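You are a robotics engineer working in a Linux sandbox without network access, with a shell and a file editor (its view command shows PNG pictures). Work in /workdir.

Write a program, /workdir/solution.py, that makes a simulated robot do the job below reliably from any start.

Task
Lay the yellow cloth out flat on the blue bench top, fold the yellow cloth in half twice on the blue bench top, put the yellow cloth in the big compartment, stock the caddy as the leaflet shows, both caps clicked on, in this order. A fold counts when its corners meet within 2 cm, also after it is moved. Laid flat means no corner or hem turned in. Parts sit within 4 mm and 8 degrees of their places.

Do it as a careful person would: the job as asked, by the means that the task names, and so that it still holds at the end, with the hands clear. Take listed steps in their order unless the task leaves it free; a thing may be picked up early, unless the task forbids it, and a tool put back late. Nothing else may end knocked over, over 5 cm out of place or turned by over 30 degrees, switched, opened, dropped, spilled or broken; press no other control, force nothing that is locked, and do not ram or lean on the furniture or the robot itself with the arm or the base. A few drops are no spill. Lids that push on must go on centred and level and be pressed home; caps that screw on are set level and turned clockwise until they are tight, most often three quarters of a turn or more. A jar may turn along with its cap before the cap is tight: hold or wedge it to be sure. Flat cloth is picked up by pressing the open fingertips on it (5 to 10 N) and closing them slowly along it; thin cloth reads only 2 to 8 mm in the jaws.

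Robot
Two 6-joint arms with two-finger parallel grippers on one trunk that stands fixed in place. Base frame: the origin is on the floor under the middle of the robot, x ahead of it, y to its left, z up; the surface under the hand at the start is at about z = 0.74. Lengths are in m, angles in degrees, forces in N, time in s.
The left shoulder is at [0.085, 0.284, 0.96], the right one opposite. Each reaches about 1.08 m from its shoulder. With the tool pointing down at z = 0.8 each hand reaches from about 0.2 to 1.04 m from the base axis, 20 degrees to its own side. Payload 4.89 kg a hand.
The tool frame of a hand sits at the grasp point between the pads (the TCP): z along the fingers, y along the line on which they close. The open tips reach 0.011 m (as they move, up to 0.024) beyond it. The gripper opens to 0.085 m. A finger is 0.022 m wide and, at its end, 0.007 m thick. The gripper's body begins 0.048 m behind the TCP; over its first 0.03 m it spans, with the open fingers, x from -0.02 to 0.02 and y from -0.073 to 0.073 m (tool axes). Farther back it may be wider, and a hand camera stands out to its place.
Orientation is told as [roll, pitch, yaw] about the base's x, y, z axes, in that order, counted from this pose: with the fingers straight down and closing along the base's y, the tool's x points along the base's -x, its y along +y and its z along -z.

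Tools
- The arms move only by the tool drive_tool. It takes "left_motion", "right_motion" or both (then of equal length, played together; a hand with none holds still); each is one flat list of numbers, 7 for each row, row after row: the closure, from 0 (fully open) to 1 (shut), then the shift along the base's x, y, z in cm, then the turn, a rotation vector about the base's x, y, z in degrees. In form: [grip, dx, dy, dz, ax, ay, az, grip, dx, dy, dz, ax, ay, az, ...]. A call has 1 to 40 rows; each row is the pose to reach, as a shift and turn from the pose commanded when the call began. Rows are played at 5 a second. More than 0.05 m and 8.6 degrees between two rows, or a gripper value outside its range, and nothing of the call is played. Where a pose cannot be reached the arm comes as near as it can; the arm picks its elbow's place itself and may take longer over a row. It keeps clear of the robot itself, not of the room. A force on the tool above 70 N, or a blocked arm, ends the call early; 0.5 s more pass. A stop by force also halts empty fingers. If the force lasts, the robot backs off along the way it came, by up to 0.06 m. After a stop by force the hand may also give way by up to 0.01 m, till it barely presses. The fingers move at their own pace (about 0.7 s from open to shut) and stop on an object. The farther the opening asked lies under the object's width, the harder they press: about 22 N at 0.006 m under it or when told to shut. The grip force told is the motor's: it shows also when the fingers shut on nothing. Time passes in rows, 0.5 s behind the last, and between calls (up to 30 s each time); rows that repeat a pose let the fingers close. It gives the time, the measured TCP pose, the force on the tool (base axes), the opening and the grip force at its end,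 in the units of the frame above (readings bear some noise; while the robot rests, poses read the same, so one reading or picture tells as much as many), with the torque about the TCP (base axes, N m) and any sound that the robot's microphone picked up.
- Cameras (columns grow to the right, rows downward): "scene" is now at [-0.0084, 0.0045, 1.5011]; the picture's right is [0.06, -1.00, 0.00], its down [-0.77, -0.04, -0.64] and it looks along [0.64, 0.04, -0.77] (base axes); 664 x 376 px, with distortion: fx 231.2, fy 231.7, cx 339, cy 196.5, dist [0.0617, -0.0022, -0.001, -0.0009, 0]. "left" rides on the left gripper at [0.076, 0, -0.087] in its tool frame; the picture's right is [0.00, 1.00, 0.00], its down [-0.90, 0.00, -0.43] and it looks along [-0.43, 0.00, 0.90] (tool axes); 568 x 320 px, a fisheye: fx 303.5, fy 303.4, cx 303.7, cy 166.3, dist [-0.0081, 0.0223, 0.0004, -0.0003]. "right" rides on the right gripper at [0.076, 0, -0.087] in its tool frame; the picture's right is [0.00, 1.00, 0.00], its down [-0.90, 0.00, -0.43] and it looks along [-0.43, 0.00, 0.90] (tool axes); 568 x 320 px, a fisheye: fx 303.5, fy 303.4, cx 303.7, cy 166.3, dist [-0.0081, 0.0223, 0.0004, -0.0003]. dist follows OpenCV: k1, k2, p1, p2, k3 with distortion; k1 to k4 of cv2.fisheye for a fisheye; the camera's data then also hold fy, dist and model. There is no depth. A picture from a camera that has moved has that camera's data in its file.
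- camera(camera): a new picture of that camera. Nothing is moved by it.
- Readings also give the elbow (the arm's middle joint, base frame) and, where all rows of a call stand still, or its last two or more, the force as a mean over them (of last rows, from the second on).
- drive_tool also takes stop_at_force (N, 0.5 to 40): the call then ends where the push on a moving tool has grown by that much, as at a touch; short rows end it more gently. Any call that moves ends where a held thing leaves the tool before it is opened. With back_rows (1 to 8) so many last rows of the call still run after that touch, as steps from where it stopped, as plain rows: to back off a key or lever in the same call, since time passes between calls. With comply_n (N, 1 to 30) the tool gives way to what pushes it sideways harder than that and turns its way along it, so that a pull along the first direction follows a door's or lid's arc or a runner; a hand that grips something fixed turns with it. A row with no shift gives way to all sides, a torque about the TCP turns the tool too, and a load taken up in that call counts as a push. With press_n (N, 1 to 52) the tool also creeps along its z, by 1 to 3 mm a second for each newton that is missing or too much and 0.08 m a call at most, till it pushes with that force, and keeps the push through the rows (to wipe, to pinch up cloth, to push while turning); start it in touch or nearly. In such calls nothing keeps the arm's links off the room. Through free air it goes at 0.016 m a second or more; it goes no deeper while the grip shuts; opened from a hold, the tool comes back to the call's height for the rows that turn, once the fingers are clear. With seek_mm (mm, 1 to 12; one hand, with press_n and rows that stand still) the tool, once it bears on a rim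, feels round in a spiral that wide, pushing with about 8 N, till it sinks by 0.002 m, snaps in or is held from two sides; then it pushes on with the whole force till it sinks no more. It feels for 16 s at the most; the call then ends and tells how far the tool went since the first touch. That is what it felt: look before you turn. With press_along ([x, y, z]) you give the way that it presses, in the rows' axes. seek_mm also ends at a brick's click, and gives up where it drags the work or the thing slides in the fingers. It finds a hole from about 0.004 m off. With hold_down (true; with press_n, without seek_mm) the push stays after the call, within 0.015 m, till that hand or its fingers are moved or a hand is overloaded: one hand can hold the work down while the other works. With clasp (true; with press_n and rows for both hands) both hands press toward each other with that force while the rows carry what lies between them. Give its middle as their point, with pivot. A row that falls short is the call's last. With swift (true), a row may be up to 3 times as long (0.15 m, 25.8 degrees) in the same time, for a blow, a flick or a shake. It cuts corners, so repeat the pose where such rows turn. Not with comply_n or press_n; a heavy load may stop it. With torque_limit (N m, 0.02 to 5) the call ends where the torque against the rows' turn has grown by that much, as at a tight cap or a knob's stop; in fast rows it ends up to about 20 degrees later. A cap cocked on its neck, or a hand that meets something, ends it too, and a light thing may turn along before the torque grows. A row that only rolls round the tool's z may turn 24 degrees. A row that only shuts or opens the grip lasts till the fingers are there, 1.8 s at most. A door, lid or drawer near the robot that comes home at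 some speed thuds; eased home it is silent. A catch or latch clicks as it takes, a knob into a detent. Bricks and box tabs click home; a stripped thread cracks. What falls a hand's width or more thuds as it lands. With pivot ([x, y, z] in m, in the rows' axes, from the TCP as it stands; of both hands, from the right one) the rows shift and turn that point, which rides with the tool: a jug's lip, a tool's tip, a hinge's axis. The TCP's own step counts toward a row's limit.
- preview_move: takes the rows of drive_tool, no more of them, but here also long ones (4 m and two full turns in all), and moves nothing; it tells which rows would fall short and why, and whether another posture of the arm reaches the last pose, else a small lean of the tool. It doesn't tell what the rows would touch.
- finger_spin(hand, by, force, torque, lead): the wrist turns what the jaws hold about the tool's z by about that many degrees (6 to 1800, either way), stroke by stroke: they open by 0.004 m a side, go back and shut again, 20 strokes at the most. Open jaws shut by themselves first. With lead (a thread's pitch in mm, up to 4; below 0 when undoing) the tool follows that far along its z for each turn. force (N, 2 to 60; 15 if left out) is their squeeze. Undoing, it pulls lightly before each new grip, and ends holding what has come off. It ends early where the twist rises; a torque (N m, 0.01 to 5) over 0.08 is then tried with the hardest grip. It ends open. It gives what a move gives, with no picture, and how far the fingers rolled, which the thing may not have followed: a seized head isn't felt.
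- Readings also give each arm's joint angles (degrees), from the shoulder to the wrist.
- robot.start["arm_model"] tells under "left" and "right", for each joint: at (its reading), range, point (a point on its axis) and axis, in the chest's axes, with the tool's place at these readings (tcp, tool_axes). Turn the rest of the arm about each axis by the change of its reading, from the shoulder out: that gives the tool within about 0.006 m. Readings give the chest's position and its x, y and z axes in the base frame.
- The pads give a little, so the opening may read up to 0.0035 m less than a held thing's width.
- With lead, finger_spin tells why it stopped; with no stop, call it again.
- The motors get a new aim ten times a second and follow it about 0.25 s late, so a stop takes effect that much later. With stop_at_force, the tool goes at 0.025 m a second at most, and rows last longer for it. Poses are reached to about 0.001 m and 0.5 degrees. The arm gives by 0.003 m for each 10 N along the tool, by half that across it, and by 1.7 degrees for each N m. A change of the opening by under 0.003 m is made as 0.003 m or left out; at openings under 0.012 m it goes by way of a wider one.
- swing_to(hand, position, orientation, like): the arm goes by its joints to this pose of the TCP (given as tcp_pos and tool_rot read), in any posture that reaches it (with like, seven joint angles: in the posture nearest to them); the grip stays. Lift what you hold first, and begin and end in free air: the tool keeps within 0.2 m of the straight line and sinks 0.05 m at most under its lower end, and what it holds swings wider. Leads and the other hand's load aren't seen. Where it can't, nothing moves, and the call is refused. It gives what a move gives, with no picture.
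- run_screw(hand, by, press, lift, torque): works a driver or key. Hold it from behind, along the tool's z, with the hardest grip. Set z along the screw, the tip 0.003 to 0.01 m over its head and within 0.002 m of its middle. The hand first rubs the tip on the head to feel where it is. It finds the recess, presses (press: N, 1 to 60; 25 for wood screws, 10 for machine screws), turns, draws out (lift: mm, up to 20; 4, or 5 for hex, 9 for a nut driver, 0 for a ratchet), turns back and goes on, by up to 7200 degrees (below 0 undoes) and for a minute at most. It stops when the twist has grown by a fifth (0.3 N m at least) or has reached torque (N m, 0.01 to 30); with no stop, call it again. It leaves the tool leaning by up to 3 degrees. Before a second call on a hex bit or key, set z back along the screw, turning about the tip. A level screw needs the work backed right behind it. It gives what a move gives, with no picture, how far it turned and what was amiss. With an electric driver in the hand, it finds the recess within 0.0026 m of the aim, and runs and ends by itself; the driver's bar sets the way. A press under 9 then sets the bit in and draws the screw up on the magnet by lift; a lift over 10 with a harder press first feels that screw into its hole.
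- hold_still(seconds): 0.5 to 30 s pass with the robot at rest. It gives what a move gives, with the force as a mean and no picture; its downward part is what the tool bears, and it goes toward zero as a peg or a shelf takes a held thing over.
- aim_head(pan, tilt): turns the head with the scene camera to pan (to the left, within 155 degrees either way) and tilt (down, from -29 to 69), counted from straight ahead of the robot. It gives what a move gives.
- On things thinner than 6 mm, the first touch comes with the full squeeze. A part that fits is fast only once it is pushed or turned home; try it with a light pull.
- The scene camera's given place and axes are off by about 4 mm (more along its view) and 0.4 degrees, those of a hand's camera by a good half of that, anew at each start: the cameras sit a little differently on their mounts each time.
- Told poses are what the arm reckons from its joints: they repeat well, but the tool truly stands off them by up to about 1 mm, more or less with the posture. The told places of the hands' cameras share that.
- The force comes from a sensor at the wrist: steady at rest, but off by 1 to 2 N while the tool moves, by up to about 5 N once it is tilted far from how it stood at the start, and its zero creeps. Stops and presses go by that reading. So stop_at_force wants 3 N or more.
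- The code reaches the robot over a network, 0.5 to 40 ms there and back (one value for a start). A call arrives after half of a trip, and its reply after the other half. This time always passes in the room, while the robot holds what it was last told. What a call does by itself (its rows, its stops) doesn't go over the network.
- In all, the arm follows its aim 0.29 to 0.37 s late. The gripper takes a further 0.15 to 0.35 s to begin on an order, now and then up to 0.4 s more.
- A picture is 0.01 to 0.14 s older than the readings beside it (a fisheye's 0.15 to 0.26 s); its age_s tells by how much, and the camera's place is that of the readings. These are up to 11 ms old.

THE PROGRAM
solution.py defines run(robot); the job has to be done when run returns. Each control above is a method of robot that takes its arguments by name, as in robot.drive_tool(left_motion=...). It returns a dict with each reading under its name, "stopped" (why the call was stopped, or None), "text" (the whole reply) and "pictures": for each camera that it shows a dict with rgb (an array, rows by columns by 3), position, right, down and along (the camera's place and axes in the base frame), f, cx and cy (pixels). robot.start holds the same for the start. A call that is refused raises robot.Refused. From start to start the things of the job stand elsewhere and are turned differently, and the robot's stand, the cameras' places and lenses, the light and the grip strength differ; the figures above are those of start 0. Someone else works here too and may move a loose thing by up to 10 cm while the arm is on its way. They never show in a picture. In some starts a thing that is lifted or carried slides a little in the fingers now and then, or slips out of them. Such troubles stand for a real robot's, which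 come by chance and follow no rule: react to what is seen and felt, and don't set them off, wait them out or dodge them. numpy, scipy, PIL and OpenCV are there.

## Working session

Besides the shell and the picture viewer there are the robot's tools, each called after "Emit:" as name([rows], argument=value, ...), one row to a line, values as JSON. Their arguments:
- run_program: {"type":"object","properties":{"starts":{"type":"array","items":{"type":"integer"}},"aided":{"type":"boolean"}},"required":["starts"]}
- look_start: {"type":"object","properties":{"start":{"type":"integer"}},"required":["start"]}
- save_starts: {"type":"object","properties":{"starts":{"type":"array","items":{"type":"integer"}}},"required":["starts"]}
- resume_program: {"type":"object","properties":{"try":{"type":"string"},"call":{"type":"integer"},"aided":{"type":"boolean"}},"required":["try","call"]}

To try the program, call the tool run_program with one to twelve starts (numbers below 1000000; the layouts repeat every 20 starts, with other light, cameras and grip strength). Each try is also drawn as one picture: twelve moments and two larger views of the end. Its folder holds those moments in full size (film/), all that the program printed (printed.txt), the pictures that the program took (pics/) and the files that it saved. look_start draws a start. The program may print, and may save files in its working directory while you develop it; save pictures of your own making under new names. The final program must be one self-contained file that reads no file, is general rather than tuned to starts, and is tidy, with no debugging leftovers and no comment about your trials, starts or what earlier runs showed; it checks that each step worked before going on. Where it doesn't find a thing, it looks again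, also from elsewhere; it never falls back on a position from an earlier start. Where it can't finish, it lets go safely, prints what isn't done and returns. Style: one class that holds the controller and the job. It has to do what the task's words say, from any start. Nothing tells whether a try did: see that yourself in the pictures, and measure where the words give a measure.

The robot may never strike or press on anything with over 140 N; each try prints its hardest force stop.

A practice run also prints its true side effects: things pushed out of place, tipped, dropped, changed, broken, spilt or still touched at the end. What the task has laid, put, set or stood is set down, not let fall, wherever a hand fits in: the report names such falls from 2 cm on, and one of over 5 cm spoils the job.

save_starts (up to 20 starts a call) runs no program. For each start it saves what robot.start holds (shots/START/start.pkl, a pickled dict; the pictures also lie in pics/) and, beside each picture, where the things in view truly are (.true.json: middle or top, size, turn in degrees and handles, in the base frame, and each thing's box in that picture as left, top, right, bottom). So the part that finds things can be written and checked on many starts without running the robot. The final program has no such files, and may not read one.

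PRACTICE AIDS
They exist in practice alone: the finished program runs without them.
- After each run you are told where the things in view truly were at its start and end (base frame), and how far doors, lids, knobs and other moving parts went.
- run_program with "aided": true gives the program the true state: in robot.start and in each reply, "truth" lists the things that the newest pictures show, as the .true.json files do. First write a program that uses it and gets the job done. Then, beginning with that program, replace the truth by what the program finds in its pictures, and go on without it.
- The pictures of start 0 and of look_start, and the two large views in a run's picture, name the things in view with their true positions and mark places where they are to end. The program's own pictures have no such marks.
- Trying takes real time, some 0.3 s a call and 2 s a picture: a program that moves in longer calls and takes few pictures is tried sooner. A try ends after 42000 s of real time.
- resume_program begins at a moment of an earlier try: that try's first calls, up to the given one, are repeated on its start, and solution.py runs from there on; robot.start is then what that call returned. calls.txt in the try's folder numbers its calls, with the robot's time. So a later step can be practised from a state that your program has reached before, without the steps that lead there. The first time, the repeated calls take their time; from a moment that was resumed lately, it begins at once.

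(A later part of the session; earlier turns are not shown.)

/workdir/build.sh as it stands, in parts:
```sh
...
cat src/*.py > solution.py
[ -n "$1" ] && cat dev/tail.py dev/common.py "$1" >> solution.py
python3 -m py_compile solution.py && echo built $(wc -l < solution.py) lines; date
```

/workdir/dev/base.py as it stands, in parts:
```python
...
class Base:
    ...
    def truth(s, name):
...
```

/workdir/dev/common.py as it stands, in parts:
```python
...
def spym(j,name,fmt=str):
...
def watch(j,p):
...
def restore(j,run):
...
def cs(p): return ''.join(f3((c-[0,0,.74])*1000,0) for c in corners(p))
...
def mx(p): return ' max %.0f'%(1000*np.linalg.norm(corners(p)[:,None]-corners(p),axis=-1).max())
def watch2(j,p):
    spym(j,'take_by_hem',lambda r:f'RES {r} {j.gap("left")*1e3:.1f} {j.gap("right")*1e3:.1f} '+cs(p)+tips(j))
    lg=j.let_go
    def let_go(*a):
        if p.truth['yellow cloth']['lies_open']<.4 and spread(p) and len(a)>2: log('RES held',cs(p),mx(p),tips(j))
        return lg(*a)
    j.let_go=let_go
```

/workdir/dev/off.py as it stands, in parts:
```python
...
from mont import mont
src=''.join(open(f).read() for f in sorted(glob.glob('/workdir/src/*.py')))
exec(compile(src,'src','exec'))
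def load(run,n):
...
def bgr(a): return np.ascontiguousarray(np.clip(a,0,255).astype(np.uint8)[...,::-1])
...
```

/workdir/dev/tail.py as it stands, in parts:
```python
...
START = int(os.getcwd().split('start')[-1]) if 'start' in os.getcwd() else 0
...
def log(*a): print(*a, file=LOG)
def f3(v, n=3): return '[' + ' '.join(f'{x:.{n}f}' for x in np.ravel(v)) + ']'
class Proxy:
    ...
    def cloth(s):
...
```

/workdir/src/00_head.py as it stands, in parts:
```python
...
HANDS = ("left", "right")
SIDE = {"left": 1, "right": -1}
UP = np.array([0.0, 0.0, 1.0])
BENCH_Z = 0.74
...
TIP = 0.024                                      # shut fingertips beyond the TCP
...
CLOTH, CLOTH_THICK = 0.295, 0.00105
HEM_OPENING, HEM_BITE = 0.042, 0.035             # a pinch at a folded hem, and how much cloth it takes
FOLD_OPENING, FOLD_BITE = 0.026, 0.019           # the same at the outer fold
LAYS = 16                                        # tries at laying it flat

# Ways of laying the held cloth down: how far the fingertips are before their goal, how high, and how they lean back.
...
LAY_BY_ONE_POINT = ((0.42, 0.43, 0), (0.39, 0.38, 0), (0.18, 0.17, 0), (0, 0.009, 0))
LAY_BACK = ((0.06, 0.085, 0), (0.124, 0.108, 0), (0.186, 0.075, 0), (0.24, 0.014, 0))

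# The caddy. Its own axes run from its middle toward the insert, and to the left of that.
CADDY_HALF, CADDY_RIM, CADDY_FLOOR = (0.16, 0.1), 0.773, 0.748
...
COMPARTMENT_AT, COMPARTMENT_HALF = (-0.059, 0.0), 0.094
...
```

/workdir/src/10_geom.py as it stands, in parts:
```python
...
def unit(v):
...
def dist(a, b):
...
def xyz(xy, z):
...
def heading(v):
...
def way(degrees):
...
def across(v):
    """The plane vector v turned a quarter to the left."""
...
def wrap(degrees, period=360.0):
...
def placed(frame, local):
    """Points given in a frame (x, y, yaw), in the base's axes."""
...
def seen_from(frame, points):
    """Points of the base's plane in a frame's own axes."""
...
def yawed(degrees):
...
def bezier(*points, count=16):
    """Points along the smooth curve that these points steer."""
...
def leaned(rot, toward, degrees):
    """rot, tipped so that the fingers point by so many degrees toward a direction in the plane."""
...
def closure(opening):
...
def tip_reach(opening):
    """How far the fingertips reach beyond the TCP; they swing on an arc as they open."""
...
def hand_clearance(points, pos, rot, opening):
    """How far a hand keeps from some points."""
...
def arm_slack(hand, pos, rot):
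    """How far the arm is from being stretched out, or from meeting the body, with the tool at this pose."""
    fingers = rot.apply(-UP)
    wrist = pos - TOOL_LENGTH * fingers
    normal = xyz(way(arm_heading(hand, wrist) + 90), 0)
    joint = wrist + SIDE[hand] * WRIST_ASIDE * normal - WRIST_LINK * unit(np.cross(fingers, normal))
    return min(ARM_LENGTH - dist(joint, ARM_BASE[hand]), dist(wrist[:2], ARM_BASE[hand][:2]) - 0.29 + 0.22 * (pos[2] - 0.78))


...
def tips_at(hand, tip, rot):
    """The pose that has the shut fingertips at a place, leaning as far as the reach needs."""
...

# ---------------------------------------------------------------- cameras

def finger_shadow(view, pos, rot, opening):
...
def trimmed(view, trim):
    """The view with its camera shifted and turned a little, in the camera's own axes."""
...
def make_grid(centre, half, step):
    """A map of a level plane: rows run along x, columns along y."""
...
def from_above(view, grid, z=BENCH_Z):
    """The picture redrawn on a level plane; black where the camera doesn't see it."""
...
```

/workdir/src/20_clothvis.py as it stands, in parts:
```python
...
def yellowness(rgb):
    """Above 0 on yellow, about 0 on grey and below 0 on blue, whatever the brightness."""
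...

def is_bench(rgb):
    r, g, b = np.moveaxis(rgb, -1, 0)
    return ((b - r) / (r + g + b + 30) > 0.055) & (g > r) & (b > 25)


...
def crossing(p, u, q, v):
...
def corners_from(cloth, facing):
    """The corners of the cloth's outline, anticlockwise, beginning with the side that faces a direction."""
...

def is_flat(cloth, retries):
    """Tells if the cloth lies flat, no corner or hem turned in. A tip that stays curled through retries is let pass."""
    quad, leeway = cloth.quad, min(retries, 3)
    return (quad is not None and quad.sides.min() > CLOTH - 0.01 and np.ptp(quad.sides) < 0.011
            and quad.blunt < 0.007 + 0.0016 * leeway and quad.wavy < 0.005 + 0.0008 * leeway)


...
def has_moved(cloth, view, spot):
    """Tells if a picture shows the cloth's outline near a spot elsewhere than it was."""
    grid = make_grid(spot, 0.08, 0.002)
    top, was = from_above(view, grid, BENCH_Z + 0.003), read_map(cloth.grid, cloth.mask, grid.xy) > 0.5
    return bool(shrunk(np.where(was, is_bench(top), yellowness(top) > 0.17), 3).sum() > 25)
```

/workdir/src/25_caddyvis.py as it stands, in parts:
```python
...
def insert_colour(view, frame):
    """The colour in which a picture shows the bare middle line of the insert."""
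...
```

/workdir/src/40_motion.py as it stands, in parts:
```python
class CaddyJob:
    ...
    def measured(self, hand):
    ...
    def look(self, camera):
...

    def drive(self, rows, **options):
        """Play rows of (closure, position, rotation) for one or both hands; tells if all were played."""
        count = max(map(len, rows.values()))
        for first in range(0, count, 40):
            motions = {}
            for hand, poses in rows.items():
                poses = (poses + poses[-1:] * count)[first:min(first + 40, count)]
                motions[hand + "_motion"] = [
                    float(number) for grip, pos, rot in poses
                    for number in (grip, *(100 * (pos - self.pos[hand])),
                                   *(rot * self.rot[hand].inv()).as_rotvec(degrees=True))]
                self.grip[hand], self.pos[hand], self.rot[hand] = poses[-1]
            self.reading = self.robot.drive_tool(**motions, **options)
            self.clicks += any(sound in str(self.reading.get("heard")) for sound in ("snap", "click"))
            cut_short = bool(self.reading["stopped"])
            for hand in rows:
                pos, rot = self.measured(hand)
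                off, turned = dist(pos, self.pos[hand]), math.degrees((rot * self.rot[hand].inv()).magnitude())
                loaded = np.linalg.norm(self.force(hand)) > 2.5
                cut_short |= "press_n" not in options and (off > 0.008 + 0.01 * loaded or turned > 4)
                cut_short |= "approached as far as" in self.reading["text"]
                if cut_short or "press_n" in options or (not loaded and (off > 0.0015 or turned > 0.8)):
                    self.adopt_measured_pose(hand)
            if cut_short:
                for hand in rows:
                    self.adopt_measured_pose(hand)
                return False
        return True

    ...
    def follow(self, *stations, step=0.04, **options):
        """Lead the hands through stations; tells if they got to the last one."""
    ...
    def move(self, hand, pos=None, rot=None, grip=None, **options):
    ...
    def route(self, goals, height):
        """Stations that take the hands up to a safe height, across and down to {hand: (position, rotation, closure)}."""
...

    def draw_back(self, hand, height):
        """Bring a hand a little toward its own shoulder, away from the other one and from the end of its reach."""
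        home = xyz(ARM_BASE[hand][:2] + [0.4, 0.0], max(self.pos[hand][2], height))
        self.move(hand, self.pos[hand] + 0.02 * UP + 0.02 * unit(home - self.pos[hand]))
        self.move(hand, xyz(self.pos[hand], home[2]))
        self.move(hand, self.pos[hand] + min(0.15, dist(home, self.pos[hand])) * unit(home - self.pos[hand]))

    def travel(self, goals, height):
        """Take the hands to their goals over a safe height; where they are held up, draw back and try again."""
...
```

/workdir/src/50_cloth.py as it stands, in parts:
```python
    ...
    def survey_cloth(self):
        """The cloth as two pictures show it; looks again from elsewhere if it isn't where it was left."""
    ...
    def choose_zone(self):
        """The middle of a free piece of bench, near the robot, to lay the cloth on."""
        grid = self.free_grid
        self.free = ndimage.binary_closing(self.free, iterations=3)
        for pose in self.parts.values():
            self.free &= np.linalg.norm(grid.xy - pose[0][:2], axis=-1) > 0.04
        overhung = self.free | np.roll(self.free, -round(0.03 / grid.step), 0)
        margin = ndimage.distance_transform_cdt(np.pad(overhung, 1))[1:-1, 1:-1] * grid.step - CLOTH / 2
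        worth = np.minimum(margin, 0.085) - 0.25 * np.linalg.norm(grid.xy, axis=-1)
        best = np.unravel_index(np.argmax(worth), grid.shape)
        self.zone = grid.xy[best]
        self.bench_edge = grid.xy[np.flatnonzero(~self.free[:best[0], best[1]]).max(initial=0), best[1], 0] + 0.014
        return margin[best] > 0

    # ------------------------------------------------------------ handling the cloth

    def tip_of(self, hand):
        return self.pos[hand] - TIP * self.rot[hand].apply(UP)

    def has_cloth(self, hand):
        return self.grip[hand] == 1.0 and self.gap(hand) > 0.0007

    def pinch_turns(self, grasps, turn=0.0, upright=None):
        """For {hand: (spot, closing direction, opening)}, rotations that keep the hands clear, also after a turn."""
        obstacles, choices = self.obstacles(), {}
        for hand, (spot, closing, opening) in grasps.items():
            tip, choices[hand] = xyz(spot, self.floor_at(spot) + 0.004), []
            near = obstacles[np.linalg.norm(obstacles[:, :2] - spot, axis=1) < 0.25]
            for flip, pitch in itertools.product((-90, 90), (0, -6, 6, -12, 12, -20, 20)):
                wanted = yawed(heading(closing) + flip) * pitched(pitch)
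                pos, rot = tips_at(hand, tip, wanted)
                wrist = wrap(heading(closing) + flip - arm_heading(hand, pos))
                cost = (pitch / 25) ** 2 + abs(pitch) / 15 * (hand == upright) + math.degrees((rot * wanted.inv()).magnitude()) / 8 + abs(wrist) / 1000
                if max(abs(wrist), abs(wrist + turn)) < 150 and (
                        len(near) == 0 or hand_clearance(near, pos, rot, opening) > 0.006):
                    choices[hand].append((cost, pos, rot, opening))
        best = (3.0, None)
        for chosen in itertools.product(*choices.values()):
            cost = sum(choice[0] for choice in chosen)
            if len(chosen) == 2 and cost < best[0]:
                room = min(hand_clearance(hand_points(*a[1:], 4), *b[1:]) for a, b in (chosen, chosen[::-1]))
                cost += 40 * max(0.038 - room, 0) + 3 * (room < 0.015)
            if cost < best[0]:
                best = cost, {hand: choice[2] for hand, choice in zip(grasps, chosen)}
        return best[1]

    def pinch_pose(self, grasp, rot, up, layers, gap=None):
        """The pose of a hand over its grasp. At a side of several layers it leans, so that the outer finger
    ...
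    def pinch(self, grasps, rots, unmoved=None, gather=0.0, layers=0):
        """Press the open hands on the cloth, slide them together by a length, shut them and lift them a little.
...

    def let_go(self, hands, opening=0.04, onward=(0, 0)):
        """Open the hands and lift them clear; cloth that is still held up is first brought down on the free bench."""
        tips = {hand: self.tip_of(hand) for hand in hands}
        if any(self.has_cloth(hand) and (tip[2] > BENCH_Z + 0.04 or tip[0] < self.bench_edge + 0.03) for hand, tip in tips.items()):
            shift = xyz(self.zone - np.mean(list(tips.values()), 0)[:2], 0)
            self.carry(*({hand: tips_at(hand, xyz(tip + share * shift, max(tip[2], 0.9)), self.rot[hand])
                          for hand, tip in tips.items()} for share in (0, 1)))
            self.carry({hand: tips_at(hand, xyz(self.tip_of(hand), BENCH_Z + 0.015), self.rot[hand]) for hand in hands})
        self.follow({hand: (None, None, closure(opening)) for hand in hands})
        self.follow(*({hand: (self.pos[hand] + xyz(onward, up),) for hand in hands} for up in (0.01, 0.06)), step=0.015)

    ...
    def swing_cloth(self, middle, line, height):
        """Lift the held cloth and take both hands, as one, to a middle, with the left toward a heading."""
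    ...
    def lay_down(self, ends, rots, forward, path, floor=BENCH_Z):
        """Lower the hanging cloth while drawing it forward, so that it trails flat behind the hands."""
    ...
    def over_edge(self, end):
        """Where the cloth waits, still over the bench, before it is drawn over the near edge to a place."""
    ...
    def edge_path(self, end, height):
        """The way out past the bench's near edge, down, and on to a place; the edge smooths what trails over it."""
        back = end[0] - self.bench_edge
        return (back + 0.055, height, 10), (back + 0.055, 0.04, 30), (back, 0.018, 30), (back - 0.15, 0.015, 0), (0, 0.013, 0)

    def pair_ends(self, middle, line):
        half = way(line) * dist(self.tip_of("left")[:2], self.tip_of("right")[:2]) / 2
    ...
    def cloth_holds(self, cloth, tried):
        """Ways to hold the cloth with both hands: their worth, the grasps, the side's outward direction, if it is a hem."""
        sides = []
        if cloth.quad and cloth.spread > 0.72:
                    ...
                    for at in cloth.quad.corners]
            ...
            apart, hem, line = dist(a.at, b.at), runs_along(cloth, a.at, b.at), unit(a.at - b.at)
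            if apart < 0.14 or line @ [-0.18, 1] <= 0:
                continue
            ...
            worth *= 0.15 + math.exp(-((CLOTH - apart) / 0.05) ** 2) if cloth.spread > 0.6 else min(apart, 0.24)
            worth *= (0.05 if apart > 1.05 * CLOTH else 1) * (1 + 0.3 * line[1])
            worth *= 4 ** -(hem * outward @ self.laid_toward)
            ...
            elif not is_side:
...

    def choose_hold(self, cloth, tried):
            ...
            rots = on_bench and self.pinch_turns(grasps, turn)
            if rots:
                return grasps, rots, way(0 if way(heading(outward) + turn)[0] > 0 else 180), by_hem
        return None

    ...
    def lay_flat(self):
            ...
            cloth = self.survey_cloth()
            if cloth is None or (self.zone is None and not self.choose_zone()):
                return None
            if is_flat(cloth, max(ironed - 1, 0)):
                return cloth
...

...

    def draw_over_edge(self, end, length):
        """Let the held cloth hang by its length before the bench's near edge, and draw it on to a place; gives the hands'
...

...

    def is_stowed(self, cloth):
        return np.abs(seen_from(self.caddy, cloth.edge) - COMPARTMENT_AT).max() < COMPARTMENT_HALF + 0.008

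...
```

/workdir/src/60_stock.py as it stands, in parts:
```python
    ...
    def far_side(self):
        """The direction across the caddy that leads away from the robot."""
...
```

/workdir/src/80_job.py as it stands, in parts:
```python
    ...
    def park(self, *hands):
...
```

```bash
cd /workdir; cat > dev/e8.py <<'E'
exec(open('/workdir/dev/off.py').read())
import re
ims=[]
for d in sorted(glob.glob('/workdir/runs/040_*')):
    run=os.path.basename(d); L=open(d+'/log.txt').read().split('\n')
    fits=[[np.array(x.split(),float) for x in re.findall(r'\[([^\]]*)\]',l)] for l in L if '.. fit_caddy' in l]
    z=[l for l in L if 'choose_zone ->' in l][0]; e0=float(z.split()[-1]); zy=float(z.split(']')[0].split()[-1])
    ns=[int(l.split()[0][1:]) for l in L if 'camera right' in l and 'view_cloth' in l]
    o=[]
    for n in ns[4:6]:
        v=trimmed(load(run,n),fits[2][1]/1000); e=v.truth['blue bench top']['top'][0]-.39
        g=make_grid((e,zy),(0.02,0.2),0.001); top=from_above(v,g); P=np.median(top,1); bl=(P[:,2]-P[:,0])/(P.sum(1)+30)
        o.append('cam %+.0f '%(1000*(v.origin[0]-e))+' '.join('%d'%(100*b) for b in bl[4:30:2]))
    print(run[-2:],'e0 %+.0f'%(1000*(e0-e)),' | '.join(o))
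    ims.append(cv2.resize(bgr(from_above(v,make_grid((e,zy),(0.02,0.04),0.001))),None,fx=2,fy=2))
    ims[-1][40,:20]=(0,0,255)
cv2.imwrite('/workdir/tmp/a.png',np.vstack([np.hstack(ims[:6]),np.hstack(ims[6:])]))
E
python3 dev/e8.py
```

```text
80 e0 +0 cam +109 -6 -5 0 4 6 7 8 8 8 8 8 8 8 | cam +267 -4 -3 -1 4 7 10 11 11 11 11 11 11 11
81 e0 -0 cam +127 -7 -7 -6 -3 2 5 7 7 8 8 8 8 8 | cam +285 -3 -3 -3 -2 0 4 8 10 10 10 10 10 10
82 e0 +2 cam +109 -9 -9 -7 0 3 5 5 6 6 6 6 6 6 | cam +293 -7 -7 -6 -2 4 4 5 6 7 7 6 6 6
83 e0 +4 cam +117 -5 -5 -4 -1 6 7 9 10 10 10 10 10 10 | cam +274 -2 -2 -2 1 6 10 12 13 14 14 14 14 14
84 e0 -2 cam +111 -5 -3 1 6 8 9 10 10 11 11 11 10 6 | cam +233 -4 -3 -2 2 6 9 10 10 10 10 10 9 5
85 e0 +2 cam +111 -8 -7 -4 1 4 6 7 7 7 7 7 7 7 | cam +295 -5 -5 -3 1 5 8 9 10 10 10 10 10 10
86 e0 -6 cam +105 -11 -10 -10 -9 -1 1 3 3 4 4 4 4 4 | cam +271 -8 -8 -8 -7 -4 2 2 4 5 5 5 5 5
87 e0 +0 cam +107 -8 -7 -1 3 5 5 5 6 6 6 6 6 6 | cam +257 -6 -5 -2 2 5 6 6 6 6 6 6 6 6
88 e0 -4 cam +107 -5 -5 -2 4 7 8 9 9 9 9 9 9 9 | cam +251 -4 -4 -2 0 5 8 9 9 9 9 9 9 9
89 e0 +4 cam +108 0 0 0 2 5 11 13 14 14 14 13 12 11 | cam +232 0 0 0 0 2 7 11 12 13 13 12 11 10
90 e0 -0 cam +113 -7 -7 -6 -4 2 4 5 6 6 6 6 6 6 | cam +236 -3 -3 -3 -1 1 4 5 6 6 6 6 6 6
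91 e0 -2 cam +88 -9 -9 -8 -4 1 4 6 6 6 6 7 7 6 | cam +208 -6 -6 -6 -4 -2 4 8 10 10 10 10 10 10
```

View /workdir/tmp/a.png

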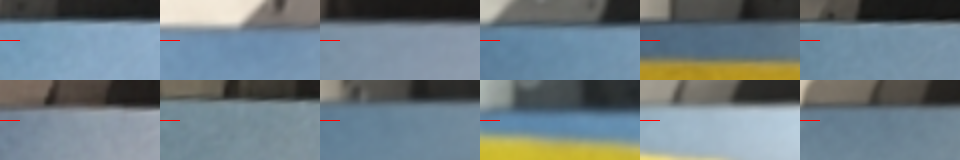

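```bash
cd /workdir; cat > dev/e9.py <<'E'
exec(open('/workdir/dev/off.py').read())
import re
bl=lambda P:(P[2]-P[0])/(P.sum()+30)
for d in sorted(glob.glob('/workdir/runs/040_*')+glob.glob('/workdir/runs/028_*')):
    run=os.path.basename(d); L=open(d+'/log.txt').read().split('\n')
    fits=[[np.array(x.split(),float) for x in re.findall(r'\[([^\]]*)\]',l)] for l in L if '.. fit_caddy' in l]; f=fits[1][0]
    o=[]
    for cam in ('scene','left','right'):
        n=[int(l.split()[0][1:]) for l in L if 'camera '+cam in l and (cam=='scene' or 'calibrate' in l)][0 if cam=='scene' else 1]
        v=load(run,n); w=insert_colour(v,f)
        if cam=='right': v=load(run,[int(l.split()[0][1:]) for l in L if 'camera right' in l and 'view_cloth' in l][1])
        if cam=='left': v=load(run,[int(l.split()[0][1:]) for l in L if 'camera left' in l and 'find_parts' in l][0])
        t=v.truth['blue bench top']['top']; g=make_grid((t[0]-.2,t[1]-.5),(.17,.24),.004); top=cv2.GaussianBlur(from_above(v,g),(0,0),.6).reshape(-1,3); top=top[(top.min(1)>20)&(yellowness(top)<.08)]
        B=top*w.mean()/w; b0=(top[:,2]-top[:,0])/(top.sum(1)+30); b1=(B[:,2]-B[:,0])/(B.sum(1)+30)
        o.append('%s raw %.0f/%.0f bal %.0f/%.0f'%(cam[0],*(100*np.percentile(b0,[10,50])),*(100*np.percentile(b1,[10,50]))))
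    print(run[-2:],' | '.join(o))
E
python3 dev/e9.py
```

```text
60 s raw 13/14 bal 17/18 | l raw 1/15 bal 2/17 | r raw 4/8 bal 7/11
61 s raw 17/18 bal 17/18 | l raw 9/17 bal 9/17 | r raw 2/11 bal 4/13
64 s raw 13/14 bal 18/19 | l raw 6/15 bal 9/18 | r raw 1/11 bal 2/13
65 s raw 18/19 bal 18/19 | l raw 1/17 bal 2/18 | r raw 6/10 bal 7/11
66 s raw 16/17 bal 17/18 | l raw -2/15 bal 1/17 | r raw 3/10 bal 5/12
68 s raw 16/17 bal 16/18 | l raw 7/14 bal 7/14 | r raw 1/10 bal 2/11
72 s raw 18/19 bal 18/19 | l raw 1/18 bal 2/19 | r raw 4/12 bal 5/13
73 s raw 14/15 bal 18/19 | l raw 13/19 bal 12/17 | r raw 6/14 bal 5/12
75 s raw 16/17 bal 18/19 | l raw 9/16 bal 10/17 | r raw 5/12 bal 5/12
76 s raw 20/20 bal 18/19 | l raw 12/19 bal 11/17 | r raw 4/12 bal 3/11
77 s raw 15/18 bal 16/18 | l raw 4/14 bal 5/16 | r raw 6/11 bal 8/14
79 s raw 17/17 bal 18/19 | l raw 2/14 bal 9/21 | r raw 5/10 bal 7/12
80 s raw 16/17 bal 18/18 | l raw 1/17 bal 1/17 | r raw 5/10 bal 6/12
81 s raw 13/15 bal 16/18 | l raw 6/14 bal 9/17 | r raw 1/11 bal 2/12
82 s raw 14/16 bal 18/19 | l raw 8/14 bal 11/17 | r raw -2/6 bal 1/10
83 s raw 18/19 bal 17/19 | l raw 9/18 bal 8/17 | r raw 5/12 bal 5/12
84 s raw 19/20 bal 19/20 | l raw 11/18 bal 10/18 | r raw 1/13 bal 2/14
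85 s raw 17/18 bal 19/19 | l raw -2/14 bal 4/20 | r raw 5/9 bal 7/12
86 s raw 17/17 bal 19/19 | l raw -1/15 bal 2/19 | r raw -0/8 bal 4/13
87 s raw 13/14 bal 16/17 | l raw 5/11 bal 10/16 | r raw 3/7 bal 7/11
88 s raw 17/18 bal 18/19 | l raw 6/16 bal 8/17 | r raw 1/11 bal 2/12
89 s raw 19/20 bal 18/19 | l raw 11/19 bal 10/18 | r raw 4/16 bal 1/13
90 s raw 16/17 bal 18/19 | l raw 13/17 bal 14/19 | r raw 0/9 bal 2/11
91 s raw 16/17 bal 17/18 | l raw 6/14 bal 10/17 | r raw -3/9 bal -0/12
```

```bash
cd /workdir
python3 - <<'E'
import re
def sub(path, a, b):
    s=open(path).read(); assert s.count(a)==1,(path,a,s.count(a)); open(path,'w').write(s.replace(a,b))
H,G,V,M,C='src/00_head.py','src/10_geom.py','src/20_clothvis.py','src/40_motion.py','src/50_cloth.py'
sub(H,'''HEM_OPENING, HEM_BITE = 0.042, 0.035             # a pinch at a folded hem, and how much cloth it takes
FOLD_OPENING, FOLD_BITE = 0.026, 0.019           # the same at the outer fold
LAYS = 16                                        # tries at laying it flat
''','''HEM_BITE = 0.035                                 # how much cloth a pinch at a single hem takes
END_OPENING, END_BITE = 0.034, 0.027             # a pinch at the end of the halved cloth, and how much it takes
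FOLD_OPENING, FOLD_BITE = 0.026, 0.019           # the same at the outer fold
STRIP_HEADING, OVERHANG = 100, 0.034             # the halved cloth lies askew, one open corner out over the bench's edge
TRAIL = 0.131                                    # how far its open side ends behind the fingertips that draw it
SCOOP_LEAN, SCOOP_OPENING, SCOOP_BITE, SCOOP_TRACK = 50, 0.066, 0.025, 0.023
AXLE = 0.13                                      # how far behind the fingertips the folded cloth turns when it is drawn
LAYS = 16                                        # tries at laying it flat
''')
sub(H,'''LAY_BACK = ((0.06, 0.085, 0), (0.124, 0.108, 0), (0.186, 0.075, 0), (0.24, 0.014, 0))
''','''# The arc of the second fold: the share of the way, the fingertips' height, and how far the scooping hand has rolled over.
FOLD_ARC = ((0.06, 0.04, 20), (0.25, 0.085, 40), (0.5, 0.108, 50), (0.77, 0.075, 70), (0.9, 0.04, 82), (1, 0.016, 88))
''')
sub(G,'- 0.29 + 0.22 *','- 0.262 + 0.22 *')
sub(G,'''# ---------------------------------------------------------------- cameras
''','''def scoop_pose(tip, opening):
    """The pose of the right hand as it points along the bench's edge, with its lower fingertip at a place."""
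    rot = leaned(yawed(0), way(-90), SCOOP_LEAN)
    return tip + rot.apply([0, -opening / 2, tip_reach(max(opening, 0.011))]), rot


def scoop_path(hem):
    """The lower fingertip's way down past an overhanging hem, in under it and up."""
    return [xyz(hem + [0, aside], BENCH_Z + up)
            for aside, up in ((0.014, 0.04), (0.014, -0.036), (-SCOOP_BITE, -0.036), (-SCOOP_BITE, 0.002))]


# ---------------------------------------------------------------- cameras
''')
sub(V,'''def is_bench(rgb):
    r, g, b = np.moveaxis(rgb, -1, 0)
    return ((b - r) / (r + g + b + 30) > 0.055) & (g > r) & (b > 25)''','''def is_bench(rgb, blueness=0.055):
    r, g, b = np.moveaxis(rgb, -1, 0)
    return ((b - r) / (r + g + b + 30) > blueness) & (g > r) & (b > 25)''')
sub(V,'np.where(was, is_bench(top),','np.where(was, is_bench(top, 0.03),')
sub(V,'''def is_flat(''','''def reach_of(cloth, start, direction, breadth=0.012):
    """Where the cloth ends on a track that leads from a place in a direction."""
    along, aside = seen_from(np.r_[start, heading(direction)], cloth.edge).T
    return start + along[np.abs(aside) < max(breadth, np.abs(aside).min() + 0.004)].max() * direction


def is_flat(''')
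sub(M,'''    def drive(self, rows, **options):
        """Play rows of (closure, position, rotation) for one or both hands; tells if all were played."""
''','''    def motion(self, hand, rows):
        return [float(number) for grip, pos, rot in rows
                for number in (grip, *(100 * (pos - self.pos[hand])), *(rot * self.rot[hand].inv()).as_rotvec(degrees=True))]

    def drive(self, rows, **options):
        """Play rows of (closure, position, rotation) for one or both hands; tells if all were played."""
''')
sub(M,'''                motions[hand + "_motion"] = [
                    float(number) for grip, pos, rot in poses
                    for number in (grip, *(100 * (pos - self.pos[hand])),
                                   *(rot * self.rot[hand].inv()).as_rotvec(degrees=True))]
''','''                motions[hand + "_motion"] = self.motion(hand, poses)
''')
sub(M,'''    def draw_back(''','''    def can_travel(self, goals, height):
        """Tells if the arms can get to their goals without meeting each other or the body."""
        stations = self.route(goals, height)
        motions = {hand + "_motion": self.motion(hand, [(0.5, *station[hand][:2]) for station in stations]) for hand in goals}
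        return "fall short" not in self.robot.preview_move(**motions)["text"]

    def draw_back(''')
sub(C,'''        return margin[best] > 0
''','''        return margin[best] > 0

    def feel_edge(self):
        """Find the bench's near edge more exactly, by touching it with the right hand's shut fingers."""
        start = np.array([self.bench_edge - 0.036, -0.17, BENCH_Z + TIP - 0.008])
        self.travel({"right": (start + 0.02 * UP, yawed(0), 1.0)}, 0.9)
        if self.move("right", start, step=0.004, stop_at_force=4):
            self.move("right", start + [0.04, 0, 0], step=0.0013, stop_at_force=3)
            if self.reading["stopped"]:
                self.bench_edge = self.measured("right")[0][0] + 0.011
        self.follow({"right": (start,)}, {"right": (start + 0.08 * UP,)}, step=0.02)
''')
sub(C,'''        self.follow({hand: (None, None, closure(opening)) for hand in hands})
''','''        self.open_and_leave(hands, opening)

    def open_and_leave(self, hands, opening, onward=(0, 0)):
        self.follow({hand: (None, None, closure(opening)) for hand in hands})
''')
sub(C,'def let_go(self, hands, opening=0.04, onward=(0, 0)):','def let_go(self, hands, opening=0.04):')
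sub(C,'''        back = end[0] - self.bench_edge
        return (back + 0.055, height, 10), (back + 0.055, 0.04, 30), (back, 0.018, 30), (back - 0.15, 0.015, 0), (0, 0.013, 0)
''','''        back = end[0] - self.bench_edge
        upright = max(back - 0.15, 0.015)
        return (back + 0.06, height, 10), (back + 0.06, 0.04, 30), (back, 0.018, 30), (upright, 0.015, 0), (0, 0.013, 0)
''')
sub(C,'if apart < 0.14 or line @ [-0.18, 1] <= 0:','if apart < 0.14 or line[1] < -0.25:')
sub(C,'(1 + 0.3 * line[1])','(1 + 0.3 * line[1] + 0.1 * line[0])')
sub(C,'''            if rots:
                return grasps, rots, way(''','''            if rots and self.can_travel({hand: self.pinch_pose(grasps[hand], rots[hand], 0, 0) for hand in HANDS}, 0.9):
                return grasps, rots, way(''')
sub(C,'''            if cloth is None or (self.zone is None and not self.choose_zone()):
                return None
''','''            if cloth is None or (self.zone is None and not self.choose_zone()):
                return None
''')
s=open(C).read(); a=s.index('    def draw_over_edge('); b=s.index('    def is_stowed(')
s=s[:a]+'''    def overhang_spot(self):
        """Where the halved cloth's open corner is to overhang, so that the scooping hand keeps clear of the parts."""
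        obstacles = self.obstacles()
        for aside in (0.11, 0.09, 0.07, 0.05):
            hem = np.array([self.bench_edge - SCOOP_TRACK, self.zone[1] + aside])
            if hand_clearance(obstacles, *scoop_pose(scoop_path(hem)[1], SCOOP_OPENING), SCOOP_OPENING) > 0.012:
                break
        return np.array([self.bench_edge - OVERHANG, hem[1]])

    def fold_once(self, cloth):
        """Lift the cloth by the middles of its left and right side, and draw it on over the bench's edge so that
        the halves lie on each other."""
        corners = corners_from(cloth, way(90))
        middles = corners[:2].mean(0), corners[2:].mean(0)
        line, forward = unit(middles[0] - middles[1]), way(STRIP_HEADING - 90)
        grasps = {hand: (middle - SIDE[hand] * 0.015 * line + 0.001 * across(line), across(line), 0.045)
                  for hand, middle in zip(HANDS, middles)}
        rots = self.pinch_turns(grasps, wrap(STRIP_HEADING - heading(line)))
        if not (rots and self.pinch(grasps, rots, cloth)):
            return
        end, height = self.overhang_spot() - CLOTH / 2 * way(STRIP_HEADING) + TRAIL * forward, CLOTH / 2 + 0.03
        lifted, rots = self.swing_cloth(self.over_edge(end), STRIP_HEADING, BENCH_Z + height)
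        if lifted and all(map(self.has_cloth, HANDS)) and self.lay_down(
                self.pair_ends(end, STRIP_HEADING), rots, forward, self.edge_path(end, height)):
            self.open_and_leave(HANDS, 0.026, 0.025 * forward)
        else:
            self.let_go(HANDS)
        self.cloth_at = end - 0.06 * forward, CLOTH

    def scoop(self, hem):
        """Take both layers of an overhanging corner by their faces; tells if the right hand has them."""
        path = [{"right": (*scoop_pose(tip, SCOOP_OPENING), closure(SCOOP_OPENING))} for tip in scoop_path(hem)]
        if not (self.follow(path[0], path[0]) and self.follow(*path[1:], step=0.005, stop_at_force=8)):
            return False
        self.follow(*({"right": (*scoop_pose(scoop_path(hem)[-1], max(gap, 0.006)), closure(gap))}
                      for gap in (0.055, 0.045, 0.035, 0.025, 0.015, 0.015, 0, 0)), step=0.02)
        return self.gap("right") > 1.6 * CLOTH_THICK

    def unscoop(self, hem):
        self.follow(*({"right": (*scoop_pose(tip, 0.04), closure(0.04))} for tip in scoop_path(hem)[::-3]), step=0.01)

    def fold_again(self, cloth):
        """Take the halved cloth by both corners of its left end, and lay them on those of its right end."""
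        corners = corners_from(cloth, way(90))
        sides = {"left": corners[[0, 3]], "right": corners[[1, 2]]}
        outward = unit(corners[0] - corners[3])
        end = reach_of(cloth, corners[0] + 0.013 * across(outward), outward, 0.008)
        grasps, rots = {"left": (end + (END_OPENING / 2 - END_BITE) * outward, outward, END_OPENING)}, {"left": yawed(heading(outward) + 90)}
        hem = reach_of(cloth, np.array([self.bench_edge - SCOOP_TRACK, corners[1][1]]), way(90), 0.008)
        self.travel({"right": (*tips_at("right", xyz(hem - [0, 0.18], 0.9), yawed(0)), closure(SCOOP_OPENING))}, 0.9)
        self.travel({"left": (xyz(end, 0.9), rots["left"])}, 0.9)
        scooped = self.scoop(hem)
        starts = {"right": self.tip_of("right")[:2]}
        if not (scooped and self.move("right", self.pos["right"] + [0.002, 0, 0.004]) and self.pinch(grasps, rots, layers=2)):
            self.unscoop(hem)
            self.draw_back("left", 0.95)
            return
        starts["left"], rots["right"] = self.tip_of("left")[:2], self.rot["right"]
        stations = [{} for _ in FOLD_ARC]
        for hand, (corner, goal) in sides.items():
            onward = unit(goal - corner)
            length = dist(goal, corner) - 2 * (starts[hand] - corner) @ onward + (0.014 if hand == "left" else 0.006)
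            for station, (share, up, roll) in zip(stations, FOLD_ARC):
                station[hand] = tips_at(hand, xyz(starts[hand] + share * length * onward, BENCH_Z + up),
                                        leaned(rots[hand], outward, roll * (hand == "right")))
        if self.carry(*stations, step=0.012):
            self.open_and_leave(HANDS, 0.024, -0.035 * outward)
        else:
            self.let_go(HANDS)
        self.cloth_at = corners.mean(0) - CLOTH / 4 * outward, 0.2

    def stow(self, cloth):
        """Draw the folded cloth by its outer fold over the caddy's wall into the big compartment.

        It is never hung up, for its inner layers would slide out."""
        corners = corners_from(cloth, way(90))
        facing, lead = unit(corners[:2].sum(0) - corners[2:].sum(0)), across(self.far_side())
        start = reach_of(cloth, corners.mean(0), facing) + (FOLD_OPENING / 2 - FOLD_BITE) * facing
        grasps, rots = {"left": (start, facing, FOLD_OPENING)}, {"left": yawed(heading(facing) - 90)}
        self.park("right")
        if not self.pinch(grasps, rots, cloth, layers=4):
            return
        wall, middle = self.caddy[:2] - CADDY_HALF[0] * lead, placed(self.caddy, COMPARTMENT_AT)
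        first, last = start - AXLE * facing, wall - (AXLE + 0.06) * lead
        track = bezier(first, first + 0.05 * facing, last - 0.06 * lead, last, count=24)
        ways = np.vstack([unit(track[2:] - track[:-2]), lead])
        bend = track[1:] + AXLE * ways
        heights = np.interp((wall - bend) @ lead, (0.06, 0.14), (CADDY_RIM + 0.035, BENCH_Z + 0.022))
        tips = [*np.c_[bend, heights], xyz(wall + 0.05 * lead, CADDY_RIM + 0.03), xyz(middle - 0.03 * lead, CADDY_RIM + 0.015),
                xyz(middle + 0.04 * lead, CADDY_FLOOR + 0.018), xyz(middle + 0.062 * lead, CADDY_FLOOR + 0.01)]
        if self.carry(*({"left": tips_at("left", tip, yawed(heading(forward) - 90))}
                        for tip, forward in itertools.zip_longest(tips, ways, fillvalue=lead)), step=0.012):
            self.open_and_leave(["left"], 0.024)
        else:
            self.let_go(["left"])
        self.cloth_at = middle, 0.2

'''+s[b:]
s=s.replace('''        return margin[best] > 0
''','''        self.feel_edge()
        return margin[best] > 0
''')
s=s.replace("def pinch_turns(self, grasps, turn=0.0, upright=None):","def pinch_turns(self, grasps, turn=0.0):").replace(" + abs(pitch) / 15 * (hand == upright)","")
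open(C,'w').write(s)
s=open('dev/common.py').read(); a=s.index('def watch2')
s=s[:a]+'''def watch2(j,p,pics=True):
    G=lambda:f'{j.gap("left")*1e3:.1f} {j.gap("right")*1e3:.1f} '
    spym(j,'feel_edge',lambda r:'RES edge %.1f'%(1000*(j.bench_edge-p.truth['blue bench top']['top'][0]+.39)) if 'blue bench top' in p.truth else j.bench_edge)
    spym(j,'can_travel'); sc=j.scoop; ol=j.open_and_leave; ca=j.carry
    def scoop(hem):
        log('RES hem',f3(hem*1000,0),'over',f3(np.sort(j.bench_edge-corners(p)[:,0])[2:]*1000,0)); r=sc(hem); log('RES scoop',r,G(),cs(p),tips(j))
        if pics: j.look('right')
        return r
    def leave(hands,o,on=(0,0)):
        if np.any(on) or j.tip_of('left')[1]>j.zone[1]+.3: log('RES held',G(),cs(p),mx(p),tips(j))
        if pics and np.any(on) and on[1]<-.01: j.look('left'); j.look('right')
        return ol(hands,o,on)
    def carry(*a,**k):
        if sys._getframe(1).f_code.co_name in('fold_again','stow'):
            log('RES lift',G(),cs(p),tips(j))
            if pics: j.look('left')
        return ca(*a,**k)
    j.scoop=scoop; j.open_and_leave=leave; j.carry=carry
'''
open('dev/common.py','w').write(s)
E
cat > dev/x27.py <<'E'
def exp(j, p):
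    p.show=False; restore(j,'040_start%d'%START); watch(j,p); watch2(j,p)
    p.truth['blue bench top']=pickle.load(open('/workdir/runs/040_start%d/p002.pkl'%START,'rb'))['truth']['blue bench top']
    j.cloth_at=j.zone,CLOTH+.03; j.feel_edge(); c=j.survey_cloth()
    for step,ok in ((j.fold_once,is_halved),(j.fold_again,is_quartered),(j.stow,j.is_stowed)):
        step(c); c=j.survey_cloth(); log('RES',ok(c),cs(p),mx(p))
        if not ok(c): break
E
./build.sh dev/x27.py
```

```text
built 1886 lines
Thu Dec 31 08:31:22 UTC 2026
```

Emit:
resume_program(try="040_start89", call=70, aided=true)

```text
start 89: the program ran to its end; ended at 236 s after 36 calls; force stops 0; side effects: none; picture: runs/043_start89/film.png
truly, at the start (base frame, m): yellow cloth middle [0.649, -0.271, 0.76], its own corners [[0.552, -0.319, 0.741], [0.653, -0.288, 0.741], [0.723, -0.155, 0.742], [0.653, -0.343, 0.741]], 26% lying open; blue bench top top [0.78, 0.17, 0.74], turned -90.0 degrees; big compartment top [0.657, 0.171, 0.748], turned -86.0 degrees; cleaning caddy middle [0.661, 0.112, 0.756], turned -86.0 degrees; spray bottle middle [0.468, 0.203, 0.794], turned -90.0 degrees; dust puffer middle [0.468, 0.142, 0.8], turned -90.0 degrees; gel pot middle [0.484, 0.011, 0.766], turned 110.0 degrees; key brush middle [0.484, -0.053, 0.785], turned -100.0 degrees; swab tube middle [0.402, 0.056, 0.779], turned -36.0 degrees; spray cap middle [0.468, 0.25, 0.756], turned -90.0 degrees; swab tube cap middle [0.41, 0.173, 0.748], turned 110.0 degrees; stock tray middle [0.468, 0.1, 0.746], turned -90.0 degrees; caddy leaflet middle [0.928, 0.123, 0.873], turned -93.0 degrees
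truly, at the end (base frame, m): yellow cloth middle [0.441, -0.344, 0.741], its own corners [[0.401, -0.498, 0.746], [0.363, -0.211, 0.721], [0.363, -0.208, 0.714], [0.401, -0.499, 0.741]], 50% lying open; blue bench top top [0.78, 0.17, 0.74], turned -90.0 degrees; big compartment top [0.657, 0.171, 0.748], turned -86.0 degrees; cleaning caddy middle [0.661, 0.112, 0.756], turned -86.0 degrees; spray bottle middle [0.468, 0.203, 0.794], turned -90.0 degrees; dust puffer middle [0.468, 0.142, 0.8], turned -90.0 degrees; gel pot middle [0.484, 0.011, 0.766], turned 110.0 degrees; key brush middle [0.484, -0.053, 0.785], turned -100.0 degrees; swab tube middle [0.402, 0.056, 0.779], turned -36.0 degrees; spray cap middle [0.468, 0.25, 0.756], turned -90.0 degrees; swab tube cap middle [0.41, 0.173, 0.748], turned 110.0 degrees; stock tray middle [0.468, 0.1, 0.746], turned -90.0 degrees
```

```bash
cd /workdir; grep -v "camera" runs/043_start89/log.txt | cut -c1-210 | awk 'NR<8 || /RES|  >|scoop|fold_again/'
```

```text
#1 t162.0 feel_edge R[0.3576 -0.1699 0.7756][-0 0 0] F[0.0 -0.3 0.9] T[0.03 0.02 0.01] g0.0/31 
#2 t163.9 feel_edge R[0.3578 -0.1698 0.7554][0 0 0] F[0.2 -0.4 0.5] T[0.06 0.04 0.01] g0.0/31 
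#3 t166.9 feel_edge R[0.3697 -0.1703 0.7555][0 0 0] F[-1.2 0.3 0.5] T[-0.03 -0.02 0.01] g0.0/31 STOP stopped in row 12 (right hand): the force on the tool changed by as much as was asked; the stopped in row 12 
#4 t168.6 feel_edge R[0.3580 -0.1701 0.8363][0 0 0] F[-0.3 -0.1 0.0] T[0.00 -0.03 0.01] g0.0/31 
  > feel_edge -> RES edge -9.3
#5 t172.5 view_cloth<survey_cloth R[0.5003 -0.4586 1.1289][-0 25 -90] F[0.3 0.6 0.8] T[-0.15 0.08 0.02] g85.3/0 
#7 t175.1 view_cloth<survey_cloth R[0.6228 -0.4524 1.1087][-0 25 -90] F[0.5 0.0 0.9] T[-0.09 0.08 0.03] g85.3/0 
  > survey_cloth -> 0.96 [290 288 288 287] wavy 4.5 blunt 6.9 | [288 412 287 285 401 289] z[2 2 4 21] open 0.96
  > pinch -> True 2.5 2.5
  > lay_down -> True 2.5 2.5
RES held 2.5 2.5  [402 -499 6][361 -211 -16][360 -207 -23][401 -499 1]  max 296  tips [479 -208 13][523 -461 15]
  > fold_once -> None
  > survey_cloth -> 0.48 [296 151 292 132] wavy 6.4 blunt 9.7 | [291 294 5 8 291 295] z[6 -19 -26 1] open 0.50
RES True [401 -498 6][363 -211 -19][363 -208 -26][401 -499 1]  max 295
#25 t214.6 fold_again R[0.3576 -0.3912 0.9239][-0 -0 0] F[0.0 -0.2 0.7] T[0.02 -0.01 0.02] g66.0/0 
#26 t220.7 fold_again L[0.4770 -0.1885 0.9001][0 -0 -170] F[-0.1 0.1 -0.2] T[0.02 0.01 0.01] g85.3/0 
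RES hem [358 -211] over [18 18]
#27 t222.3 scoop<scoop R[0.3582 -0.2915 0.8661][-27 0 0] F[-1.1 -0.6 0.8] T[0.12 -0.18 0.07] g66.0/0  right hand out of reach, approached as far as the arm can: row 4 (row 4: the arm would meet the other arm; s
RES scoop False 85.3 66.0  [401 -498 6][363 -211 -19][363 -208 -26][401 -499 1]  tips [477 -189 136][358 -302 105]
#29 t223.9 unscoop<fold_again R[0.3576 -0.2908 0.8650][-27 0 0] F[-0.7 -0.8 0.9] T[0.16 -0.12 0.05] g40.0/0  right hand out of reach, approached as far as the arm can: row 1 (row 1: the arm would meet the other
#30 t224.8 draw_back<fold_again L[0.4763 -0.1687 0.9216][0 -0 -170] F[0.0 0.3 -0.4] T[0.00 0.02 0.01] g85.3/0 
#31 t225.7 draw_back<fold_again L[0.4763 -0.1687 0.9505][0 -0 -170] F[0.0 0.0 -0.5] T[0.02 0.02 0.01] g85.3/0 
#32 t227.2 draw_back<fold_again L[0.4723 -0.0185 0.9498][0 0 -170] F[0.2 0.1 -0.5] T[0.03 0.03 0.01] g85.3/0 
  > fold_again -> None
  > survey_cloth -> 0.48 [296 150 292 133] wavy 6.5 blunt 9.7 | [291 294 5 8 291 295] z[6 -19 -26 1] open 0.50
RES False [401 -498 6][363 -211 -19][363 -208 -26][401 -499 1]  max 295
```

```bash
cd /workdir; cat > dev/ed.py <<'E'
def sub(path, a, b):
    s=open(path).read(); assert s.count(a)==1,(path,a,s.count(a)); open(path,'w').write(s.replace(a,b))
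def between(path, a, b, new):
    s=open(path).read(); i=s.index(a); j=s.index(b,i+1); open(path,'w').write(s[:i]+new+s[j:])
H,G,V,M,C,K,J=('/workdir/src/'+f for f in ('00_head.py','10_geom.py','20_clothvis.py','40_motion.py','50_cloth.py','60_stock.py','80_job.py'))
E
python3 - <<'E'
exec(open('dev/ed.py').read())
sub(H,'100, 0.034','100, 0.030')
sub(H,'SCOOP_LEAN, SCOOP_OPENING, SCOOP_BITE, SCOOP_TRACK = 50, 0.066, 0.025, 0.023','''SCOOP_HEADING, SCOOP_LEAN = -77, 58              # how the right hand points as it takes that corner from the side
SCOOP_OPENING, SCOOP_BITE = 0.075, 0.025
SCOOP_TRACK = 0.016                              # how far its fingertips' middle keeps from the edge''')
between(H,'# The arc of the second','\n\n','''# The arc of the second fold: the share of the way, the fingertips' height, how far the right hand has rolled over,
# and how far the left one leans to let the right wrist pass.
FOLD_ARC = ((0.06, 0.04, 23, 6), (0.25, 0.085, 46, 13), (0.5, 0.108, 58, 15), (0.77, 0.075, 78, 11), (0.9, 0.04, 90, 4), (1, 0.016, 96, 0))''')
sub(G,'leaned(yawed(0), way(-90), SCOOP_LEAN)','leaned(yawed(SCOOP_HEADING + 90), way(SCOOP_HEADING), SCOOP_LEAN)')
sub(G,'((0.014, 0.04), (0.014, -0.036), (-SCOOP_BITE, -0.036), (-SCOOP_BITE, 0.002))','((0.014, 0.04), (0.014, -0.046), (-SCOOP_BITE, -0.046), (-SCOOP_BITE, 0.002))')
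between(C,'    def scoop(','    def stow(','''    def scoop(self, hem):
        """Take both layers of an overhanging corner by their faces; tells if the right hand has them."""
        path = [{"right": (*scoop_pose(tip, SCOOP_OPENING), closure(SCOOP_OPENING))} for tip in scoop_path(hem)]
        if not (self.travel(path[0], 0.9) and self.follow(*path[1:], step=0.005, stop_at_force=8)):
            return False
        self.follow(*({"right": (*scoop_pose(scoop_path(hem)[-1], max(gap, 0.006)), closure(gap))}
                      for gap in (0.065, 0.055, 0.045, 0.035, 0.025, 0.015, 0.015, 0, 0)), step=0.02)
        return self.gap("right") > 1.6 * CLOTH_THICK

    def unscoop(self, hem):
        self.follow(*({"right": (*scoop_pose(tip, 0.04), closure(0.04))} for tip in scoop_path(hem)[::-3]), step=0.01)

    def fold_again(self, cloth):
        """Take the halved cloth by both corners of its left end, and lay them on those of its right end."""
        crease = corners_from(cloth, way(90))[[0, 3]]
        outward = unit(crease[0] - crease[1])
        ends = {hand: [reach_of(cloth, crease.mean(0) + inset * across(outward), side * outward, 0.008) for side in (1, -1)]
                for hand, inset in (("left", 0.013), ("right", 0.105))}
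        hem = crossing(ends["right"][0], across(outward), np.array([self.bench_edge - SCOOP_TRACK, 0]), way(90))
        grasps = {"left": (ends["left"][0] + (END_OPENING / 2 - END_BITE) * outward, outward, END_OPENING)}
        rots = {"left": yawed(heading(outward) + 90)}
        self.travel({"left": (xyz(crease[0] + [0.06, 0.2], 1.0), rots["left"])}, 1.0)
        scooped = self.scoop(hem)
        starts = {"right": self.tip_of("right")[:2]}
        if not (scooped and self.move("right", self.pos["right"] + [0.002, 0, 0.004]) and self.pinch(grasps, rots, layers=2)):
            self.draw_back("left", 1.0)
            self.unscoop(hem)
            return
        starts["left"], rots["right"] = self.tip_of("left")[:2], self.rot["right"]
        stations = [{} for _ in FOLD_ARC]
        for hand, (end, goal) in ends.items():
            length = dist(end, goal) - 2 * (end - starts[hand]) @ outward + (0.014 if hand == "left" else 0.006)
            for station, (share, up, roll, lean) in zip(stations, FOLD_ARC):
                rot = leaned(rots[hand], *((outward, roll) if hand == "right" else (across(outward), lean)))
                station[hand] = tips_at(hand, xyz(starts[hand] - share * length * outward, BENCH_Z + up), rot)
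        if self.carry(*stations, step=0.012):
            self.open_and_leave(HANDS, 0.024, -0.035 * outward)
        else:
            self.let_go(HANDS)
        self.cloth_at = crease[1] + CLOTH / 4 * (outward + across(outward)), 0.2

''')
E
cat > dev/x27.py <<'E'
def pv(j,p,stations):
    return p.r.preview_move(**{h+'_motion':j.motion(h,[(.5,*s[h][:2]) for s in stations]) for h in stations[0]})['text'][:230]
def exp(j, p):
    p.show=False; restore(j,'040_start%d'%START); watch(j,p); watch2(j,p)
    p.truth['blue bench top']=pickle.load(open('/workdir/runs/040_start%d/p002.pkl'%START,'rb'))['truth']['blue bench top']
    j.cloth_at=j.zone,CLOTH+.03; j.bench_edge=p.truth['blue bench top']['top'][0]-.3993; c=j.survey_cloth()
    if START==89:
      for e,y in ((.28,-.2),(.28,-.1),(.33,0.),(.43,-.15),(.43,-.06)):
        o=way(100); hem=np.array([e-SCOOP_TRACK,y]); R=[scoop_pose(t,SCOOP_OPENING) for t in scoop_path(hem)]; cr=hem+.125*way(10)-.027*o
        W=(xyz(cr+[.06,.2],1.),yawed(190)); S=j.route({'left':W,'right':R[0]},.9)+[{'left':W,'right':r} for r in R]+[{'left':(xyz(cr,z),yawed(190)),'right':R[-1]} for z in (1.,.765)]
        S+=[{'left':tips_at('left',xyz(cr-s*.255*o,BENCH_Z+up),leaned(yawed(190),across(o),le)),'right':tips_at('right',xyz(hem-(.025+s*.25)*o,BENCH_Z+up),leaned(R[0][1],o,ro))} for s,up,ro,le in FOLD_ARC]
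        log('RES pv',e,y,pv(j,p,S))
    for step,ok in ((j.fold_once,is_halved),(j.fold_again,is_quartered),(j.stow,j.is_stowed)):
        step(c); c=j.survey_cloth(); log('RES',ok(c),cs(p),mx(p))
        if not ok(c): break
E
./build.sh dev/x27.py
```

```text
built 1896 lines
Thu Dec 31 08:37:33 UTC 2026
```

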